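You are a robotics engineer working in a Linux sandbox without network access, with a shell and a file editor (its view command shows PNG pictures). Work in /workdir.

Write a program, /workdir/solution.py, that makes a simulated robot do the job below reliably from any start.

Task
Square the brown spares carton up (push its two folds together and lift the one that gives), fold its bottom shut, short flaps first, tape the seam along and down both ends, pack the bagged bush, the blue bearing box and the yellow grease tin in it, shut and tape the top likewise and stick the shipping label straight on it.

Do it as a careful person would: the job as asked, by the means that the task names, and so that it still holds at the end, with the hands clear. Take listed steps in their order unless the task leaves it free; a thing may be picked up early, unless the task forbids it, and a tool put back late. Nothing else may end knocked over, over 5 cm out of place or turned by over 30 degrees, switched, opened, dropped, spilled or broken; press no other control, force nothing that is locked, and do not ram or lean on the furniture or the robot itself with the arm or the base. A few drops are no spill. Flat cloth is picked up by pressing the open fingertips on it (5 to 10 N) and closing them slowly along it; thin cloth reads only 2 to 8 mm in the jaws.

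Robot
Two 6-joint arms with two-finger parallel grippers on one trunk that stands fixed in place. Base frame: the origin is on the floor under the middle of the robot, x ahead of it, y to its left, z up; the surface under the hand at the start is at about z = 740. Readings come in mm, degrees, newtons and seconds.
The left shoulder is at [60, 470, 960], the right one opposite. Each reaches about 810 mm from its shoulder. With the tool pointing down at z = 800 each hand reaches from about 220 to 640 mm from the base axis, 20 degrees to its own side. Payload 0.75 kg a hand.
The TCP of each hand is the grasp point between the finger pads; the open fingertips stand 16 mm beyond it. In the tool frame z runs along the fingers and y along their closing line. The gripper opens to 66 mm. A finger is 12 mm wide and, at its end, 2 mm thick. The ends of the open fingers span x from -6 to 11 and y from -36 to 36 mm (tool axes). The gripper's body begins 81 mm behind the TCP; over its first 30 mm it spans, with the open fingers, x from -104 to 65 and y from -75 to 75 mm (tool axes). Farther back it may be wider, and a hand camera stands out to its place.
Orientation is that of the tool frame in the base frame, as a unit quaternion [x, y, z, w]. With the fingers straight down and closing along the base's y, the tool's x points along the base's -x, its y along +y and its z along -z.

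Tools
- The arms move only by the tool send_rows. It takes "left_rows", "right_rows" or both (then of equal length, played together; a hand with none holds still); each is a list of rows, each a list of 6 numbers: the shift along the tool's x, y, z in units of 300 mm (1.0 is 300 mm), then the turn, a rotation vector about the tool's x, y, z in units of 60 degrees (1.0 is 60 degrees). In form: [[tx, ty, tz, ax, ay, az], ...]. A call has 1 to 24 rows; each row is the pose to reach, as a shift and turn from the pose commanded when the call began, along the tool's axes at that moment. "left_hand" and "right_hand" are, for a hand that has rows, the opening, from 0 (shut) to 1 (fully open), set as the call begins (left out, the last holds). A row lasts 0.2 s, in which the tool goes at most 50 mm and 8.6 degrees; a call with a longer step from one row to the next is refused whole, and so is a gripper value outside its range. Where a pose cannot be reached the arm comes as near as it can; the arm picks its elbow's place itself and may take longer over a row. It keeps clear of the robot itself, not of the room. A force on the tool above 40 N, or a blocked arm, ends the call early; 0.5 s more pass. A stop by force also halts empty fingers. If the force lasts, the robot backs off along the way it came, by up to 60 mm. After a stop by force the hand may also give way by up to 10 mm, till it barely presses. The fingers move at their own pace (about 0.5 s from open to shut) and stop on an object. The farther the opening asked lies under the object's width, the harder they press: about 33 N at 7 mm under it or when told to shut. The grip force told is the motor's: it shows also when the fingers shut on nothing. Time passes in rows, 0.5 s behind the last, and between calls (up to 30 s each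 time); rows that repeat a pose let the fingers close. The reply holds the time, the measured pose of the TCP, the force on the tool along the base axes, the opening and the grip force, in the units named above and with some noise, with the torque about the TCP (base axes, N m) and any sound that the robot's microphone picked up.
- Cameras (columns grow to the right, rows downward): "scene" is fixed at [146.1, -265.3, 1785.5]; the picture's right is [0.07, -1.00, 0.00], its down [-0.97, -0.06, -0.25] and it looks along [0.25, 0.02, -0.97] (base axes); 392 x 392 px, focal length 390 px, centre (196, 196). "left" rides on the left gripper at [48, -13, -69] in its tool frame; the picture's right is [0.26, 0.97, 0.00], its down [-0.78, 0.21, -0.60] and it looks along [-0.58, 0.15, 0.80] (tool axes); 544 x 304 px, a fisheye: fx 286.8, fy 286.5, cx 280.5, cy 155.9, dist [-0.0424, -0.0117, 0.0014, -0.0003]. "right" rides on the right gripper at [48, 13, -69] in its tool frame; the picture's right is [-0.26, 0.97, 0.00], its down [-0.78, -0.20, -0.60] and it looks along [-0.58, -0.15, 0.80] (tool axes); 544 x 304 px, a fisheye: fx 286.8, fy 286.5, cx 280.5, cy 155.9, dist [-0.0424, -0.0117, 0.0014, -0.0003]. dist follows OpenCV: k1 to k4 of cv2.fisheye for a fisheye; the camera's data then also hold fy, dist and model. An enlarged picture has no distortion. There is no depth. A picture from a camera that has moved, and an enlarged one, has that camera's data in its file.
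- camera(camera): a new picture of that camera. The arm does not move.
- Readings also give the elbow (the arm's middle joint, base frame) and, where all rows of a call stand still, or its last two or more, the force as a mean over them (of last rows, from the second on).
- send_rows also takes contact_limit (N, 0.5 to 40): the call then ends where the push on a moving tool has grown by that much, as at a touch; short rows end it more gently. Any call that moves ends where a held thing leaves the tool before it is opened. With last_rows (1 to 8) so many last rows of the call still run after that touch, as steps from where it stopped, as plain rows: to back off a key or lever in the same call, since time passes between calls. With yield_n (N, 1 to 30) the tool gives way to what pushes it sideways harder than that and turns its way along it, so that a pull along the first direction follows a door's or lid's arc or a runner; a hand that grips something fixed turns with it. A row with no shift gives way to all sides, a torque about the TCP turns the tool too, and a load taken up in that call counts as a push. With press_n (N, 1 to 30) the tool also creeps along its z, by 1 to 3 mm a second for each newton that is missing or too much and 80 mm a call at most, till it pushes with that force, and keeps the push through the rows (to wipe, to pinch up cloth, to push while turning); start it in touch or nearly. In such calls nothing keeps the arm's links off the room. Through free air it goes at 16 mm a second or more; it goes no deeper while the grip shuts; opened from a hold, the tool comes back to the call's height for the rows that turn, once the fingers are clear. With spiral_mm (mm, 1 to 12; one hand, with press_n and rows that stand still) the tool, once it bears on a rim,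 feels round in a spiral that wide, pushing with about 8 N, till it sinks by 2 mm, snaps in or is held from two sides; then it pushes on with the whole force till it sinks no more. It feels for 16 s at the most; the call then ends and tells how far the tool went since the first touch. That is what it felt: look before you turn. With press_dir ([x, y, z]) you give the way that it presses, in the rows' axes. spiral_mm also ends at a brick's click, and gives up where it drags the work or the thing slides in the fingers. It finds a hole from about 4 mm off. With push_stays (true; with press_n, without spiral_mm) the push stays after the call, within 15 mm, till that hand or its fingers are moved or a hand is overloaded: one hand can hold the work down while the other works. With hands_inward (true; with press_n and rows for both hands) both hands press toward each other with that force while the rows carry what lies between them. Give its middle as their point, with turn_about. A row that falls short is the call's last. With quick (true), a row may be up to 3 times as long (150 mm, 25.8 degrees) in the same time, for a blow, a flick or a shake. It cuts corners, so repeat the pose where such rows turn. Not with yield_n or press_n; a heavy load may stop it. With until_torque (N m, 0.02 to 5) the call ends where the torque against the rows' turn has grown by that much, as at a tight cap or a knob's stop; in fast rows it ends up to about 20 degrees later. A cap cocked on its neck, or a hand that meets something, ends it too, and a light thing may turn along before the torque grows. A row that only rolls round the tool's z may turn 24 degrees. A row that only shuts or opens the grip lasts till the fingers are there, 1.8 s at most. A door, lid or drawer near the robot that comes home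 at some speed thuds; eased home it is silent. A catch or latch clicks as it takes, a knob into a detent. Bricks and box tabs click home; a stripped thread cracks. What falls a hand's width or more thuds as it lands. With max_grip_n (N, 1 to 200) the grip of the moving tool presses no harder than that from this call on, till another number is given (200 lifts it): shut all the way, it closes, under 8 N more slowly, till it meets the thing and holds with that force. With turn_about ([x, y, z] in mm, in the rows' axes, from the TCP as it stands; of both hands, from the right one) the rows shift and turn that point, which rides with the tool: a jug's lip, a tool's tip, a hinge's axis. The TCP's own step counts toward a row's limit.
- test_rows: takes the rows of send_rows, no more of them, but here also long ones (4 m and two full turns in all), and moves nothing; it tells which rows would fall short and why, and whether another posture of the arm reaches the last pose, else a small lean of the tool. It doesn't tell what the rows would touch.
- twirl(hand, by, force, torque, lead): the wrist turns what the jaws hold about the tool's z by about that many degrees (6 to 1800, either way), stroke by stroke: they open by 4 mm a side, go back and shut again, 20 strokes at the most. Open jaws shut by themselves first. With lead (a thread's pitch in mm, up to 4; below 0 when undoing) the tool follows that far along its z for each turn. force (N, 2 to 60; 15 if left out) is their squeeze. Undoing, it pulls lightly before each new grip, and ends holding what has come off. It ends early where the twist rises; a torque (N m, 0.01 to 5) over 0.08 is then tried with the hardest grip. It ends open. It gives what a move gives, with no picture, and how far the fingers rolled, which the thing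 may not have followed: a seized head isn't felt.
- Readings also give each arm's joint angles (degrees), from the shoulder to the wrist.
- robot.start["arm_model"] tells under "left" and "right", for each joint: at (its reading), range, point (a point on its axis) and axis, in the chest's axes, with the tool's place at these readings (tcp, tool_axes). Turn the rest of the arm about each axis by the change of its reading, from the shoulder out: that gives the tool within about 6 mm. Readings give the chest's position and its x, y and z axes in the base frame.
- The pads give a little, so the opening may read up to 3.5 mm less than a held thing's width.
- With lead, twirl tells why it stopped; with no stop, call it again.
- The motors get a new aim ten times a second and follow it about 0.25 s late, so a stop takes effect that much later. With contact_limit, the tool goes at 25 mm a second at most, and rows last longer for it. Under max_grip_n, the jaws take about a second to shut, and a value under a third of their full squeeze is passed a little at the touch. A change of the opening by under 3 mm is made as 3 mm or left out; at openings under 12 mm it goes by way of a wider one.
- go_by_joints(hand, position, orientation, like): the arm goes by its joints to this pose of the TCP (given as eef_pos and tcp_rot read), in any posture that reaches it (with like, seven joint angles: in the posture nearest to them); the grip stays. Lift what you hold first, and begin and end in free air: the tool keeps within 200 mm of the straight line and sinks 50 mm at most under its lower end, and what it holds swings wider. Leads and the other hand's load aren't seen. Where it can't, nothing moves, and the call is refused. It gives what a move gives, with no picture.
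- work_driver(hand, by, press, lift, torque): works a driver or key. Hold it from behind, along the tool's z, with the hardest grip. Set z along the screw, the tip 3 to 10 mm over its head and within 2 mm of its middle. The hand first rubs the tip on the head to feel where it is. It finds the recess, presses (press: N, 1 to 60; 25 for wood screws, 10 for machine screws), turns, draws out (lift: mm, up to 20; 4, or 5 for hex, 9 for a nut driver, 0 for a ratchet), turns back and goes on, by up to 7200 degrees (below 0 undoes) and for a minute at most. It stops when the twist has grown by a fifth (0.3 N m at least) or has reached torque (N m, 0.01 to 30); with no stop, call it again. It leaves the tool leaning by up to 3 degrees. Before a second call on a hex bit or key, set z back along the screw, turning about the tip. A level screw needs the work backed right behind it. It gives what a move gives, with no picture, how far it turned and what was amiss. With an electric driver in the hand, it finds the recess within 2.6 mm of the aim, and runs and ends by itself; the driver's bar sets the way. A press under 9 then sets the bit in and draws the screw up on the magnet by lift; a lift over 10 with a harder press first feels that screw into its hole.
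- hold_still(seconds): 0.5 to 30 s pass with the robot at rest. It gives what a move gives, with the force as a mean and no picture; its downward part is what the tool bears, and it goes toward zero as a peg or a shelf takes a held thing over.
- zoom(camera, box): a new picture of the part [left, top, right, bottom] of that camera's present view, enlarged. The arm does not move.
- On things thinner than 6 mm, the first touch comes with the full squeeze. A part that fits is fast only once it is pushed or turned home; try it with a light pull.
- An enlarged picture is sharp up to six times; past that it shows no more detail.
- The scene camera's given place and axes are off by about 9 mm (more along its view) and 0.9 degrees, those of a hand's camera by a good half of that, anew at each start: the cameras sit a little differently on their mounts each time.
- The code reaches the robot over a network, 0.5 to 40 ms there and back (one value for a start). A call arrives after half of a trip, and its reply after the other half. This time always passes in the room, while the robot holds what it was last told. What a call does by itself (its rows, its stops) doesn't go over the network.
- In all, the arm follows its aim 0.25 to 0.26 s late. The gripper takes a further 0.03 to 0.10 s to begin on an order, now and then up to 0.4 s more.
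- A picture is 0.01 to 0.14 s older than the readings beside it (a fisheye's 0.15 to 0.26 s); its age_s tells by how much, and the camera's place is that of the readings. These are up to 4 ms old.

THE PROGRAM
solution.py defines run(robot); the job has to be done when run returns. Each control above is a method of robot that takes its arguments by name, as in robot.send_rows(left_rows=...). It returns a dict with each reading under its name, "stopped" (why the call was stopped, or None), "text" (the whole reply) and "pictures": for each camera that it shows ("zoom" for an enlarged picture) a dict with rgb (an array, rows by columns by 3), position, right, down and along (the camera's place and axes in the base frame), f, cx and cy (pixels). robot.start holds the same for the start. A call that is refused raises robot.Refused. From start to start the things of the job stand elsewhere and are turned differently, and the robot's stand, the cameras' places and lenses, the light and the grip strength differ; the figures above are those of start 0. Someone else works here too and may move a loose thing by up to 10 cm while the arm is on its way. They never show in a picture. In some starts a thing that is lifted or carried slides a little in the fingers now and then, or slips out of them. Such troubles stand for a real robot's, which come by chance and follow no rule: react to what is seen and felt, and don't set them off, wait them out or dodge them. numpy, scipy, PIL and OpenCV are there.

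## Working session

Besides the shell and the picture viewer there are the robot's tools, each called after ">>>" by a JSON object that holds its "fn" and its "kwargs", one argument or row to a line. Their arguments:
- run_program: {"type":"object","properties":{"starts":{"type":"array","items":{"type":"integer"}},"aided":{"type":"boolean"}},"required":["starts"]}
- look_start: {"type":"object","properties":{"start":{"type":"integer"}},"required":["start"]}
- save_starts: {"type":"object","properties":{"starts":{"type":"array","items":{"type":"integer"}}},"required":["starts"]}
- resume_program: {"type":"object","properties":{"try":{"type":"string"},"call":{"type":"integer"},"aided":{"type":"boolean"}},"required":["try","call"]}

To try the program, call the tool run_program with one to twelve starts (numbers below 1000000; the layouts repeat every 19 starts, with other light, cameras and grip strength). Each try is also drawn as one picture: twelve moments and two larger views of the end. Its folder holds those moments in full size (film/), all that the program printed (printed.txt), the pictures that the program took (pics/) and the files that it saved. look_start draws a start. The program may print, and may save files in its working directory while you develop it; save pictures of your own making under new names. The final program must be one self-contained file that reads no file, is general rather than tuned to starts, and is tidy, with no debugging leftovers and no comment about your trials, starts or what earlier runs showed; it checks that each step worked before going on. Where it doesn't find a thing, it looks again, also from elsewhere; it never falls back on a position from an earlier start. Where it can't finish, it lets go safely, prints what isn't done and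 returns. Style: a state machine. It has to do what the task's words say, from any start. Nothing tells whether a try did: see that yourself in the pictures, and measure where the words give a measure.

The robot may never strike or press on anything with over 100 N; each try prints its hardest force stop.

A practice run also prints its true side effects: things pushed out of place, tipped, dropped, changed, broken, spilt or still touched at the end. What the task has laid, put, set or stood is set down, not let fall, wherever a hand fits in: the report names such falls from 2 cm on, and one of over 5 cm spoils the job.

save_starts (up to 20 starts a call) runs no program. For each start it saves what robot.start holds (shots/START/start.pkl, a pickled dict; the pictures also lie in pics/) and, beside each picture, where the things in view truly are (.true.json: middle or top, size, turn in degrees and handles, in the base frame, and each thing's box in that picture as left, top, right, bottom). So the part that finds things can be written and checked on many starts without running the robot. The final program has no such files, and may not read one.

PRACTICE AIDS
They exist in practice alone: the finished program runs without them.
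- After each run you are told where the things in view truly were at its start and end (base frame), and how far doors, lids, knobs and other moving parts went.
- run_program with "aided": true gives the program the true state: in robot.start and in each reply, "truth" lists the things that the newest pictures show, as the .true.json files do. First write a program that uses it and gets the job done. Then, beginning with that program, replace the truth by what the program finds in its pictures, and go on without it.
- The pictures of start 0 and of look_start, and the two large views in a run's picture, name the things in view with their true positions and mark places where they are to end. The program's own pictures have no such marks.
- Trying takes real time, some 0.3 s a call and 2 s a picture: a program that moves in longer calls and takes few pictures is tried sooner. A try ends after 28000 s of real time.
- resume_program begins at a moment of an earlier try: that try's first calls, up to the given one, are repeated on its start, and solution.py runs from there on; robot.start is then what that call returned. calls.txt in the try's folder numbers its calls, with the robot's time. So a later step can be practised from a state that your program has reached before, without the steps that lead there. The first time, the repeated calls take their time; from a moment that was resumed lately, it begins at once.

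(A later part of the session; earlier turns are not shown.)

View /workdir/tmp/a.png

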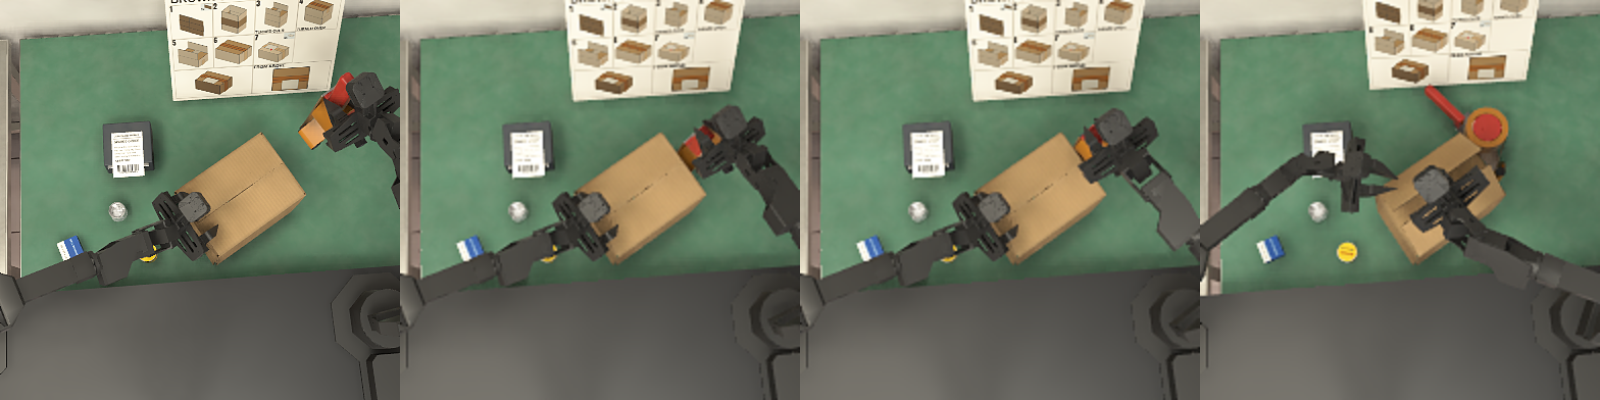

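```bash
cd /workdir; ls; ls dev; wc -l dev/*.py; cat dev/p1_geo.py dev/p2_arm.py
```

```text
__pycache__
dev
pics
runs
shots
solution.py
start0
tmp
base.py
cache.py
dry.py
e1.py
e10.py
e11.py
e12.py
e13.py
e14.py
e15.py
e16.py
e17.py
e18.py
e19.py
e2.py
e20.py
e21.py
e3.py
e4.py
e5.py
e6.py
e7.py
e8.py
e9.py
harness.py
lay.py
lib.py
mk.sh
mont.py
old
p1_geo.py
p2_arm.py
p3_see.py
p4_cal.py
p5_plan.py
p6_act.py
rep.sh
t1.py
t2.py
t3.py
t4.py
t5.py
t6.py
t7.py
t8.py
t9.py
vis.py
   207 dev/base.py
     8 dev/cache.py
    33 dev/dry.py
     5 dev/e1.py
    33 dev/e10.py
    34 dev/e11.py
     9 dev/e12.py
    20 dev/e13.py
    12 dev/e14.py
     8 dev/e15.py
    20 dev/e16.py
     8 dev/e17.py
     9 dev/e18.py
     4 dev/e19.py
    29 dev/e2.py
    36 dev/e20.py
    28 dev/e21.py
    41 dev/e3.py
    74 dev/e4.py
    46 dev/e5.py
    55 dev/e6.py
    52 dev/e7.py
    54 dev/e8.py
    57 dev/e9.py
   122 dev/harness.py
    22 dev/lay.py
    26 dev/lib.py
    19 dev/mont.py
    84 dev/p1_geo.py
   255 dev/p2_arm.py
   146 dev/p3_see.py
   145 dev/p4_cal.py
   132 dev/p5_plan.py
   234 dev/p6_act.py
     8 dev/t1.py
    16 dev/t2.py
    15 dev/t3.py
    19 dev/t4.py
    14 dev/t5.py
    38 dev/t6.py
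    17 dev/t7.py
    13 dev/t8.py
     7 dev/t9.py
    54 dev/vis.py
  2268 total
import itertools

import cv2
import numpy as np
from numpy.linalg import inv, norm
from scipy import ndimage
from scipy.optimize import least_squares
from scipy.spatial.transform import Rotation

# ---------------------------------------------------------------- geometry (mm, degrees, 4x4 poses)

HANDS = ('left', 'right')
TABLE = 740.0


def V(*a):
    return np.array(a, float)


X, Y, Z = np.eye(3)


def unit(v):
    return np.asarray(v, float) / norm(v)


def sin(a):
    return np.sin(np.radians(a))


def cos(a):
    return np.cos(np.radians(a))


def wrap(a, period=360):
    return (a + period / 2) % period - period / 2


def bearing(v):
    return np.degrees(np.arctan2(v[1], v[0]))


def shift(x=0.0, y=0.0, z=0.0):
    T = np.eye(4)
    T[:3, 3] = x, y, z
    return T


def turn(x=0.0, y=0.0, z=0.0):
    T = np.eye(4)
    T[:3, :3] = cv2.Rodrigues(np.radians(V(x, y, z)))[0]
    return T


def small(v):
    return shift(*v[:3]) @ turn(*v[3:6])


def rotvec(R):
    return np.degrees(Rotation.from_matrix(R[:3, :3]).as_rotvec())


def local(A, B):
    """Shift and turn from pose A to pose B along A's axes."""
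    D = inv(A) @ B
    return np.r_[D[:3, 3], rotvec(D)]


def apply(T, points):
    return np.asarray(points, float) @ T[:3, :3].T + T[:3, 3]


def facing(point, z, y):
    """Pose at the point with this z axis and its y axis as near to y as can be."""
    T = shift(*point)
    z = unit(z)
    x = unit(np.cross(y, z))
    T[:3, :3] = np.column_stack([x, np.cross(z, x), z])
    return T


DOWN = turn(y=180)
TIP = shift(z=-16)  # from the fingertips to the TCP


# ---------------------------------------------------------------- arms

SHOULDER = {'left': V(60, 470, 960), 'right': V(60, -470, 960)}
SIGN = {'left': -1, 'right': 1}
UPPER, ELBOW_OFFSET, FORE, WRIST = 305.9, 11.23, 300.0, 199.7
LIMITS = V([-175, 175], [-104, 70], [2, 178], [-175, 175], [-105, 126], [-175, 175])
FRICTION = V(0.08, 0.74, 0.42, 0.16, 0.2, 0.16)  # degrees by which a joint trails its command
STIFFNESS = V(84, 280, 230, 60, 96, 12)  # N m per radian


class Trouble(Exception):
    """A step did not work out."""


def links(hand, q):
    """Poses of the shoulder, the elbow, the forearm's end, the wrist and the TCP."""
    s = SIGN[hand]
    shoulder = shift(*SHOULDER[hand]) @ turn(z=s * q[0])
    elbow = shoulder @ turn(y=q[1] + ELBOW_OFFSET) @ shift(z=UPPER) @ turn(y=q[2] - ELBOW_OFFSET)
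    fore = elbow @ shift(z=FORE) @ turn(z=s * q[3])
    wrist = fore @ turn(y=q[4])
    return shoulder, elbow, fore, wrist, wrist @ turn(z=s * q[5]) @ shift(z=WRIST)


def forward(hand, q):
    return links(hand, q)[-1]


def inverse(hand, T):
    """Both elbow-up joint solutions for a TCP pose; none where it is out of reach."""
    s = SIGN[hand]
    w = T[:3, 3] - T[:3, 2] * WRIST - SHOULDER[hand]
    d = norm(w)
    if not 30 < d < UPPER + FORE - 0.5:
        return []
    azimuth, polar = bearing(w), bearing([w[2], norm(w[:2])])
    q2 = polar - np.degrees(np.arccos((UPPER ** 2 + d * d - FORE ** 2) / (2 * UPPER * d))) - ELBOW_OFFSET
    pitch = polar + np.degrees(np.arccos((FORE ** 2 + d * d - UPPER ** 2) / (2 * FORE * d)))
    M = (turn(z=azimuth) @ turn(y=pitch)).T @ T
    q4, q5, q6 = bearing(M[:2, 2]), np.degrees(np.arccos(np.clip(M[2, 2], -1, 1))), bearing([-M[2, 0], M[2, 1]])
    return [V(s * azimuth, q2, pitch - q2, wrap(s * q4 + flip), bend, wrap(s * q6 + flip))
            for flip, bend in ((0, q5), (180, -q5))]


def margin(q):
    return np.minimum(q - LIMITS[:, 0], LIMITS[:, 1] - q).min()


def jacobian(hand, q):
    """TCP motion (m, rad; base axes) for each joint's motion (rad)."""
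    shoulder, elbow, fore, wrist, tool = links(hand, q)
    s = SIGN[hand]
    axes = np.array([s * Z, shoulder[:3, 1], elbow[:3, 1], s * fore[:3, 2], fore[:3, 1], s * tool[:3, 2]])
    pivots = np.array([T[:3, 3] for T in (shoulder, shoulder, elbow, fore, fore, fore)])
    return np.hstack([np.cross(axes, tool[:3, 3] - pivots) / 1000, axes]).T


def sag(q):
    """Degrees by which the joints sink under the arm's own weight."""
    upper, fore, tool = sin(q[1] + ELBOW_OFFSET), sin(q[1] + q[2]), forward('right', np.r_[0, q[1:]])[0, 2]
    return V(0, 1.1 * upper + 0.42 * fore + 0.4 * tool, 0.38 * fore + 0.35 * tool, 0, 0, 0)


class Arm:
    """One arm: its calibration, where it is, where it should be and what it was told."""

    load = np.zeros((0, 4))  # balls that fill what the hand carries, in the tool's frame

    def __init__(self, hand):
        self.hand = hand
        self.offset = np.zeros(6)  # true minus read joint angles
        self.base = np.zeros(3)  # true minus given place of the shoulder
        self.mount = np.zeros(6)  # true against given place of the camera
        self.read = self.goal = self.sent = None
        self.way = np.zeros(6)  # side of the friction on which each joint lies
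        self.trim = np.zeros(6)
        self.push = np.zeros(6)  # force and torque that the tool should exert

    @property
    def pose(self):
        return shift(*self.base) @ forward(self.hand, self.read + self.offset)

    @property
    def aim(self):
        return shift(*self.base) @ forward(self.hand, self.goal + self.offset)

    def solve(self, T, near=None, room=1.5):
        found = [q - self.offset for q in inverse(self.hand, shift(*-self.base) @ T)]
        if near is not None:
            found.sort(key=lambda q: np.abs(q - near).sum())
        return found[0] if found and margin(found[0]) > room else None

    def command(self, q, push):
        """The joint command that brings the soft arm to q while it exerts this push."""
        self.way = np.clip(self.way + 2 * (q - self.goal), -1, 1)
        self.goal, self.push = q, push
        bend = np.degrees(jacobian(self.hand, q).T @ push / STIFFNESS)
        sent = q - sag(q) + self.way * FRICTION + self.trim + bend
        return np.clip(sent, LIMITS[:, 0] + 0.3, LIMITS[:, 1] - 0.3)

    def rest(self):
        """After a stop the robot takes the measured pose as its command."""
        self.goal, self.sent = self.read.copy(), self.read.copy()
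        self.way, self.trim, self.push = np.zeros((3, 6))


class Rig:
    """The robot, moved and read in calibrated poses."""

    def __init__(self, robot):
        self.robot = robot
        self.reading = {}
        self.arm = {hand: Arm(hand) for hand in HANDS}
        self.scene_mount = np.zeros(6)
        self.scene_given = dict(robot.start['pictures']['scene'], rgb=None)
        self.note(robot.start)
        self.rest()

    def rest(self):
        for arm in self.arm.values():
            arm.rest()

    def note(self, reply):
        self.reading.update({k: v for k, v in reply.items() if k.startswith(HANDS)})
        for hand, arm in self.arm.items():
            arm.read = np.delete(V(*self.reading[hand + '_joint angles']), 2)
        return reply

    def pose(self, hand):
        return self.arm[hand].pose

    def aim(self, hand):
        return self.arm[hand].aim

    def force(self, hand):
        return V(*self.reading[hand + '_force'])

    def width(self, hand):
        return self.reading[hand + '_grip_width']

    def move(self, ways, step=40, swing=7, **options):
        """Go straight through each hand's poses; returns why the robot stopped, or None."""
        ways = {hand: list(np.reshape(way, (-1, 4, 4))) for hand, way in ways.items()}
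        count = max(map(len, ways.values()))
        ways = {hand: [self.aim(hand)] + way + way[-1:] * (count - len(way)) for hand, way in ways.items()}
        paths = {hand: [self.arm[hand].goal] for hand in ways}
        for i in range(count):
            legs = {hand: local(way[i], way[i + 1]) for hand, way in ways.items()}
            rows = int(max(max(norm(leg[:3]) / step, norm(leg[3:]) / swing) for leg in legs.values())) + 1
            for hand, leg in legs.items():
                for j in range(1, rows + 1):
                    T = ways[hand][i] @ small(leg * j / rows)
                    q = self.arm[hand].solve(T, paths[hand][-1])
                    if q is None:
                        raise Trouble(f'the {hand} hand cannot reach {T[:3, 3].round()}')
                    paths[hand].append(q)
        return self.play({hand: path[1:] for hand, path in paths.items()}, **options)

    def play(self, paths, push=None, grip=None, **options):
        """Play joint paths; the pushes change evenly on the way, the grips at its start."""
        count = len(next(iter(paths.values())))
        joints = {}
        for hand, path in paths.items():
            arm = self.arm[hand]
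            end = np.r_[push[hand], 0, 0, 0][:6] if hand in (push or {}) else arm.push
            pushes = np.linspace(arm.push, end, count + 1)[1:]
            joints[hand] = [arm.sent] + [arm.command(q, w) for q, w in zip(path, pushes)]
        rows = []
        for i in range(count):
            legs = [local(forward(hand, q[i]), forward(hand, q[i + 1])) for hand, q in joints.items()]
            parts = int(max(max(norm(leg[:3]) / 47, norm(leg[3:]) / 8.2) for leg in legs)) + 1
            rows += [{hand: q[i] + (q[i + 1] - q[i]) * (j + 1) / parts for hand, q in joints.items()}
                     for j in range(parts)]
        options.update({hand + '_hand': float(np.clip(mm / 66, 0, 1)) for hand, mm in (grip or {}).items()})
        for first in range(0, len(rows), 24):
            part = rows[first:first + 24]
            for hand in paths:
                start = forward(hand, self.arm[hand].sent)
                options[hand + '_rows'] = [(local(start, forward(hand, row[hand])) / np.repeat([300, 60], 3)).tolist()
                                           for row in part]
                self.arm[hand].sent = part[-1][hand]
            stopped = self.note(self.robot.send_rows(**options))['stopped']
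            if stopped:
                self.rest()
                return stopped
        return None

    def glide(self, hand, q, step=5, **options):
        """Go by the joints, gently."""
        here = self.arm[hand].goal
        return self.play({hand: np.linspace(here, q, int(np.abs((q - here) * V(1.5, 1.5, 1.5, 1, 1, 1)).max() / step) + 2)[1:]}, **options)

    def stay(self, hands, rows=3, **options):
        return self.play({hand: [self.arm[hand].goal] * rows for hand in hands}, **options)

    def settle(self, hands, within=1.5, tries=2):
        """Take up what the soft joints still lack."""
        for _ in range(tries):
            late = [hand for hand in hands if norm(local(self.pose(hand), self.aim(hand))[:3]) > within]
            if not late:
                break
            for arm in (self.arm[hand] for hand in late):
                lack = arm.goal - arm.read
                arm.way = np.where(np.abs(lack) > 0.15, np.sign(lack), arm.way)
                arm.trim = np.clip(arm.trim + 0.8 * lack, -3, 3)
            self.stay(late, 2)

    def grip(self, openings, rows=4, **options):
        return self.stay(openings, rows, grip=openings, **options)

    def jump(self, hand, T, near=None):
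        """Go by the joints through free air."""
        arm = self.arm[hand]
        q = arm.solve(T, near)
        if q is None:
            raise Trouble(f'the {hand} hand cannot reach {T[:3, 3].round()}')
        arm.trim = np.zeros(6)
        sent = arm.command(q, np.zeros(6))
        told = forward(hand, sent)
        try:
            reply = self.robot.go_by_joints(hand=hand, position=told[:3, 3].tolist(),
                                            orientation=Rotation.from_matrix(told[:3, :3]).as_quat().tolist(),
                                            like=np.insert(sent, 2, 0).tolist())
        except self.robot.Refused as refusal:
            arm.goal = arm.read.copy()
            raise Trouble(f'the {hand} arm has no free way: {refusal}')
        arm.sent = sent
        if self.note(reply)['stopped']:
            self.rest()
            raise Trouble(f'the {hand} arm was stopped: {reply["stopped"]}')

    def picture(self, camera, data):
        view = View(data)
        if camera == 'scene':
            seat = View(self.scene_given).pose
            view.pose = seat @ small(self.scene_mount) @ inv(seat) @ view.pose
        else:
            arm = self.arm[camera]
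            view.on_tool = inv(forward(camera, arm.read)) @ view.pose
            view.joints = arm.read
            view.pose = arm.pose @ remount(view.on_tool, arm.mount)
        return view

    def see(self, camera):
        return self.picture(camera, self.note(self.robot.camera(camera=camera))['pictures'][camera])

    def look(self, point, size):
        """An enlarged scene picture of about this many mm round a point."""
        whole = self.picture('scene', self.scene_given)
        half = min(size / 2 * whole.f[0] / norm(point - whole.pose[:3, 3]), whole.centre.min() - 1)
        u = np.clip(whole.project(point), half, 2 * whole.centre - half)
        reply = self.robot.zoom(camera='scene', box=np.r_[u - half, u + half].tolist())
        return self.picture('scene', reply['pictures']['zoom'])
```

```bash
cd /workdir; cat dev/p3_see.py dev/p4_cal.py
```

```text
# ---------------------------------------------------------------- pictures

LENS = {hand: facing(V(47.8, 12.8 * s, -69.4), V(-0.578, -0.153 * s, 0.802), V(-0.775, -0.206 * s, -0.597))
        for hand, s in SIGN.items()}


def remount(on_tool, mount):
    return shift(*(on_tool[:3, 3] + mount[:3])) @ turn(*mount[3:]) @ shift(*-on_tool[:3, 3]) @ on_tool


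def opened(mask, size=3):
    return cv2.morphologyEx(mask.astype(np.uint8), cv2.MORPH_OPEN, np.ones((size, size), np.uint8)) > 0


def grown(mask, size):
    return cv2.dilate(mask.astype(np.uint8), np.ones((size, size), np.uint8)) > 0


def crossings(score, where, most):
    """Some of the sub-pixel places at which the score changes its sign."""
    found = []
    for axis in (0, 1):
        after = np.roll(score, -1, axis)
        hit = where & (score * after < 0)
        hit[-1, :] = hit[:, -1] = False
        y, x = np.nonzero(hit)
        t = score[hit] / (score[hit] - after[hit])
        found.append(np.c_[x + t * axis, y + t * (1 - axis)] + 0.5)
    return np.random.default_rng(0).permutation(np.vstack(found))[:most]


class View:
    """A picture with its camera."""

    def __init__(self, data):
        self.rgb = data['rgb']
        self.pose = shift(*data['position'])
        self.pose[:3, :3] = Rotation.from_matrix(np.column_stack([data[k] for k in ('right', 'down', 'along')])).as_matrix()
        self.f = V(data['f'], data.get('fy', data['f']))
        self.centre = V(data['cx'], data['cy'])
        self.dist = data.get('dist')

    def bend(self, angle):
        return 1 + sum(k * angle ** (2 * i + 2) for i, k in enumerate(self.dist))

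    def project(self, points):
        p = apply(inv(self.pose), points)
        if self.dist is None:
            return self.centre + self.f * p[..., :2] / p[..., 2:]
        r = norm(p[..., :2], axis=-1, keepdims=True) + 1e-9
        angle = np.arctan2(r, p[..., 2:])
        return self.centre + self.f * p[..., :2] / r * angle * self.bend(angle)

    def rays(self, pixels):
        """Unit directions of pixels in the camera's own axes."""
        xy = (np.asarray(pixels, float) - self.centre) / self.f
        r = norm(xy, axis=-1, keepdims=True) + 1e-9
        angle = np.arctan(r)
        if self.dist is not None:
            for _ in range(9):
                angle = r / self.bend(np.minimum(angle, 1.4))
        return np.concatenate([xy / r * np.sin(angle), np.cos(angle)], -1)

    def on_level(self, pixels, z):
        d = self.rays(pixels) @ self.pose[:3, :3].T
        return self.pose[:3, 3] + d * (z - self.pose[2, 3]) / d[..., 2:]

    def colours(self):
        """Smoothed picture, its log ratios of red and of blue to green, and its green."""
        image = cv2.GaussianBlur(self.rgb.astype(np.float32), (0, 0), 0.7) + 2
        return image, np.log(image[..., 0] / image[..., 1]), np.log(image[..., 2] / image[..., 1]), image[..., 1]

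    def card_and_mat(self):
        _, red, blue, level = self.colours()
        card = (red > 0.08) & (red < 0.45) & (blue < -0.22) & (blue > -0.68) & (level > 50)
        mat = (red < -0.17) & (blue < -0.05) & (blue > -0.5) & (level > 35)
        return opened(card), opened(mat)

    def card_outline(self, most=400):
        """Rays to the places where card meets the green mat."""
        card, mat = self.card_and_mat()
        image = self.colours()[0]
        return self.rays(crossings(image[..., 0] - 0.97 * image[..., 1], grown(card, 7) & grown(mat, 7), most))


def outside(rays, quads):
    """Angle by which each ray from the origin misses the union of the quads; below 0 inside."""
    normals = np.cross(quads, np.roll(quads, -1, 1))
    normals /= norm(normals, axis=2, keepdims=True) + 1e-12
    middle = quads.mean(1)
    middle /= norm(middle, axis=1, keepdims=True)
    normals *= -np.sign(np.einsum('qed,qd->qe', normals, middle))[..., None]
    by_edges = (rays @ normals.reshape(-1, 3).T).reshape(len(rays), len(quads), 4).max(2)
    spread = np.arccos(np.einsum('qed,qd->qe', quads / norm(quads, axis=2, keepdims=True), middle).min(1).clip(-1, 1))
    return np.maximum(by_edges, np.arccos((rays @ middle.T).clip(-1, 1)) - spread).min(1)


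def slopes(function, x, step=1e-3):
    value = function(x)
    return value, np.column_stack([(function(x + d) - value) / step for d in step * np.eye(len(x))])


def robust_fit(misses, spread, widest=16.0):
    """Parameters of about this spread that make most misses (px) vanish; their covariance; the share that fits."""
    x, spread = np.zeros(len(spread)), np.asarray(spread, float)
    for scale in np.geomspace(widest, 0.5, 6):
        for _ in range(6):
            e, J = slopes(lambda v: misses(v * spread), x)
            weight = 60 / max(len(e), 1) / (scale ** 2 + e ** 2)
            H = J.T @ (J * weight[:, None]) + np.eye(len(x))
            change = np.linalg.solve(H, J.T @ (weight * e) + x)
            x = x - change
            if np.abs(J @ change).max(initial=0) < 0.15 * scale:
                break
    return x * spread, inv(H) * np.outer(spread, spread), np.sum(np.abs(e) < 1.2) / max(len(e), 1)


# ---------------------------------------------------------------- the carton's shape

LENGTH, WIDTH, CARD, FLAP = 240.0, 170.0, 3.7, 86.0
HALF_HEIGHT = (46.8, 50.8)  # of the short and of the long walls


def panels(angle=90.0, top=(0, 0, 0, 0), bottom=(0, 0, 0, 0)):
    """Both faces of all walls and flaps: x runs along the seam, z to the top; sides left, back, right, front."""
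    across = WIDTH * V(-cos(angle), sin(angle), 0)
    corners = [X * LENGTH / 2 * i + across / 2 * j for i, j in ((1, -1), (1, 1), (-1, 1), (-1, -1))]
    quads = []
    for side in range(4):
        a, b = corners[side], corners[(side + 1) % 4]
        along = unit(b - a)
        out, up = V(along[1], -along[0], 0), Z * HALF_HEIGHT[side % 2]
        for face in (0, CARD):
            quads.append(np.array([a - up, b - up, b + up, a + up]) + out * face)
            for end, fold in ((1, top[side]), (-1, bottom[side])):
                hinge = end * up + out * CARD / 2 + (out * cos(fold) + end * Z * sin(fold)) * (face - CARD / 2)
                p, q, reach = a + 3 * along + hinge, b - 3 * along + hinge, FLAP * (end * Z * cos(fold) - out * sin(fold))
                quads.append([p, q, q + reach, p + reach])
    return np.array(quads)


def lying(x, y, yaw, angle):
    """Pose of the carton that lies on its front wall, whose middle is at x, y; yaw is the way to its top."""
    return shift(x, y, TABLE + CARD) @ turn(z=yaw) @ facing((0, 0, 0), X, Z) @ shift(*V(-cos(angle), sin(angle), 0) * WIDTH / 2)


# ---------------------------------------------------------------- calibration on the flat carton

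FLAT = 2.0  # the flat carton's corner angle
FINGER = V([8, 33, 16], [-2, 33, 16], [-13, 33, -24], [18, 50, -24])  # outline of an open finger's end


def flat_carton(view):
    """Where the flat carton lies in a picture from above: x, y and yaw as in lying()."""
    card = view.card_and_mat()[0]
    labels, count = ndimage.label(grown(card, 3))
    if not count:
        return None
    rows, columns = np.nonzero(card & (labels == np.bincount(labels[card]).argmax()))
    points = view.on_level(np.c_[columns, rows] + 0.5, TABLE + 9)[:, :2]
    middle, size, yaw = cv2.minAreaRect(points.astype(np.float32))
    yaw = wrap(yaw + 90 * (size[0] > size[1]), 180)
    if abs(max(size) - LENGTH - WIDTH) > 35 or abs(min(size) - 2 * (FLAP + HALF_HEIGHT[1])) > 30:
        return None
    guess = V(middle[0] - sin(yaw) * WIDTH / 2, middle[1] + cos(yaw) * WIDTH / 2, yaw)
    rays, shape = view.card_outline(), panels(FLAT)
    change, _, share = robust_fit(lambda v: outside(rays, apply(inv(view.pose) @ lying(*guess + v, FLAT), shape))
                                  * view.f[0], (10, 10, 3))
    return guess + change


def camera_by_carton(view, carton):
    """The camera's pose that explains the flat carton's outline, and its covariance; None if none does."""
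    rays, quads = view.card_outline(), apply(carton, panels(FLAT))
    change, cover, share = robust_fit(lambda v: outside(rays, apply(inv(view.pose @ small(v)), quads)) * view.f[0],
                                      (25, 25, 25, 4, 4, 4), 30)
    return (view.pose @ small(change), cover) if share > 0.65 and len(rays) > 150 else None


def fingertip_rays(views):
    """Rays to the middle of each open fingertip, from pictures that show them against changing things."""
    view = views[0]
    level = cv2.GaussianBlur(np.percentile([v.rgb.max(2) for v in views], 75, axis=0).astype(np.float32), (0, 0), 0.6)
    low, high = cv2.erode(level, np.ones((5, 5))), cv2.dilate(level, np.ones((5, 5)))
    rays = view.rays(crossings(level - (low + high) / 2, (high > 1.7 * low) & (high > low + 30), 9000))
    found = []
    for side in (1, -1):
        quad = apply(inv(view.on_tool), FINGER * V(1, side, 1))
        change = np.zeros(3)
        for cone, widest in ((11, 12), (6, 2)):
            near = rays[rays @ unit(quad[:2].mean(0) + change) > cos(cone)]
            step, _, share = robust_fit(lambda v: outside(near, quad[None] + change + v) * view.f[0], (4, 4, 2), widest)
            change = change + step
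        if share > 0.6:
            found.append((FINGER[:2].mean(0) * V(1, side, 1), unit(quad[:2].mean(0) + change)))
    return found


def adjust(rig, place, scene, sights, tips):
    """Fit the arms' errors, the cameras' mounts and the carton's place to all that was seen; returns that place."""
    arm_spread = [1.5, 1, 1, 4, 3, 3, 3, 3, 3, 0.35, 0.35, 0.35, 4, 4, 3]
    spread = V(*arm_spread, *arm_spread, 12, 12, 15, 1, 1, 1, 30, 30, 3)
    whiten = {}
    for hand in HANDS:
        for i, (view, _, cover) in enumerate(sights[hand]):
            play = slopes(lambda d: local(view.pose, forward(hand, view.joints + d) @ view.on_tool), np.zeros(6))[1]
            whiten[hand, i] = inv(np.linalg.cholesky(cover + 0.04 * play @ play.T + np.diag([1, 1, 1, .01, .01, .01])))
    seat = View(rig.scene_given).pose

    def misses(v):
        x = v * spread
        moved = lying(*place + x[36:], FLAT) @ inv(lying(*place, FLAT))
        out = [v, np.linalg.solve(np.linalg.cholesky(scene[2]),
                                  local(moved @ scene[1], seat @ small(x[30:36]) @ inv(seat) @ scene[0]))]
        for hand, errors in zip(HANDS, x[:30].reshape(2, -1)):
            offset, mount, base = np.split(errors, [6, 12])
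            for i, (view, seen, _) in enumerate(sights[hand]):
                lens = remount(view.on_tool, mount)
                expected = shift(*base) @ forward(hand, view.joints + offset) @ lens
                out.append(whiten[hand, i] @ local(moved @ seen, expected))
            out += [(unit(apply(inv(remount(LENS[hand], mount)), point)) - ray) / 0.005 for point, ray in tips[hand]]
        return np.concatenate(out)

    fit = least_squares(misses, np.zeros(len(spread)), loss='soft_l1', f_scale=2, ftol=1e-3)
    x = fit.x * spread
    for hand, errors in zip(HANDS, x[:30].reshape(2, -1)):
        rig.arm[hand].offset, rig.arm[hand].mount, rig.arm[hand].base = np.split(errors, [6, 12])
    rig.scene_mount = x[30:36]
    return place + x[36:], fit.cost


def viewpoints(arm, target, count=7):
    """Poses in widely different postures from which the hand's camera sees the target."""
    chance, found = np.random.default_rng(0), []
    for _ in range(2000):
        lean, side, roll, distance = chance.uniform([0, 0, -130, 280], [65, 360, 130, 520])
        T = turn(lean * cos(side), lean * sin(side)) @ turn(z=roll) @ DOWN
        sight = T[:3, :3] @ unit(LENS[arm.hand][:3, 2] + V(0.25, 0, 0.1))
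        T[:3, 3] = target - sight * distance - apply(T, LENS[arm.hand][:3, 3])
        q = arm.solve(T, room=8)
        if q is not None and sight[2] < -0.5 and q[4] > 15 and T[2, 3] > 910 and 250 < T[0, 3] < 500:
            wrist = links(arm.hand, q)[2][:3, 3]
            if wrist[2] > 1030 and wrist[0] > 200:
                found.append((q, T, distance))
    found = [c[:2] for c in sorted(found, key=lambda c: c[2])[:35]]
    chosen = found[:1]
    while 0 < len(chosen) < min(count, len(found)):
        chosen.append(max(found, key=lambda c: min(norm((c[0] - q) * V(2, 2, 2, 1, 1, 0.5)) for q, _ in chosen)))
    return [T for _, T in sorted(chosen, key=lambda c: c[0][5])]


PARK = {'left': shift(280, 470, 1050) @ DOWN, 'right': shift(170, -720, 1050) @ DOWN}


def calibrate(rig):
    """Learn how the arms and cameras truly sit; returns the flat carton's place."""
    for arm in rig.arm.values():
        arm.offset, arm.mount, arm.base = np.zeros(6), np.zeros(6), np.zeros(3)
    rig.scene_mount = np.zeros(6)
    for hand in HANDS:
        rig.jump(hand, PARK[hand])
    place = flat_carton(rig.see('scene'))
    if place is None:
        raise Trouble('the flat carton is not in view')
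    middle = lying(*place, FLAT)[:3, 3]
    view = rig.look(middle, 600)
    place = flat_carton(view)
    scene = place is not None and camera_by_carton(view, lying(*place, FLAT))
    if not scene:
        raise Trouble('the carton does not look flat')
    sights, tips = {}, {}
    for hand in HANDS:
        views = []
        for T in viewpoints(rig.arm[hand], middle):
            rig.jump(hand, T)
            rig.stay([hand], 1)
            views.append(rig.see(hand))
        rig.jump(hand, PARK[hand])
        fits = [camera_by_carton(v, lying(*place, FLAT)) for v in views]
        sights[hand] = [(v, *fit) for v, fit in zip(views, fits) if fit]
        if len(sights[hand]) < 5:
            raise Trouble(f'the {hand} camera did not make out the carton')
        tips[hand] = fingertip_rays(views)
    again = outside(rig.look(middle, 600).card_outline(), apply(inv(scene[0]) @ lying(*place, FLAT), panels(FLAT)))
    if np.mean(np.abs(again) < 0.002) < 0.6:
        raise Trouble('the carton was moved')
    place, cost = adjust(rig, place, (view.pose, *scene), sights, tips)
    say('CAL', place, 'cost', round(cost), [(len(sights[h]), len(tips[h])) for h in HANDS], *[np.r_[a.offset, a.base, a.mount[:3]] for a in rig.arm.values()])  # DEV
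    return place
```

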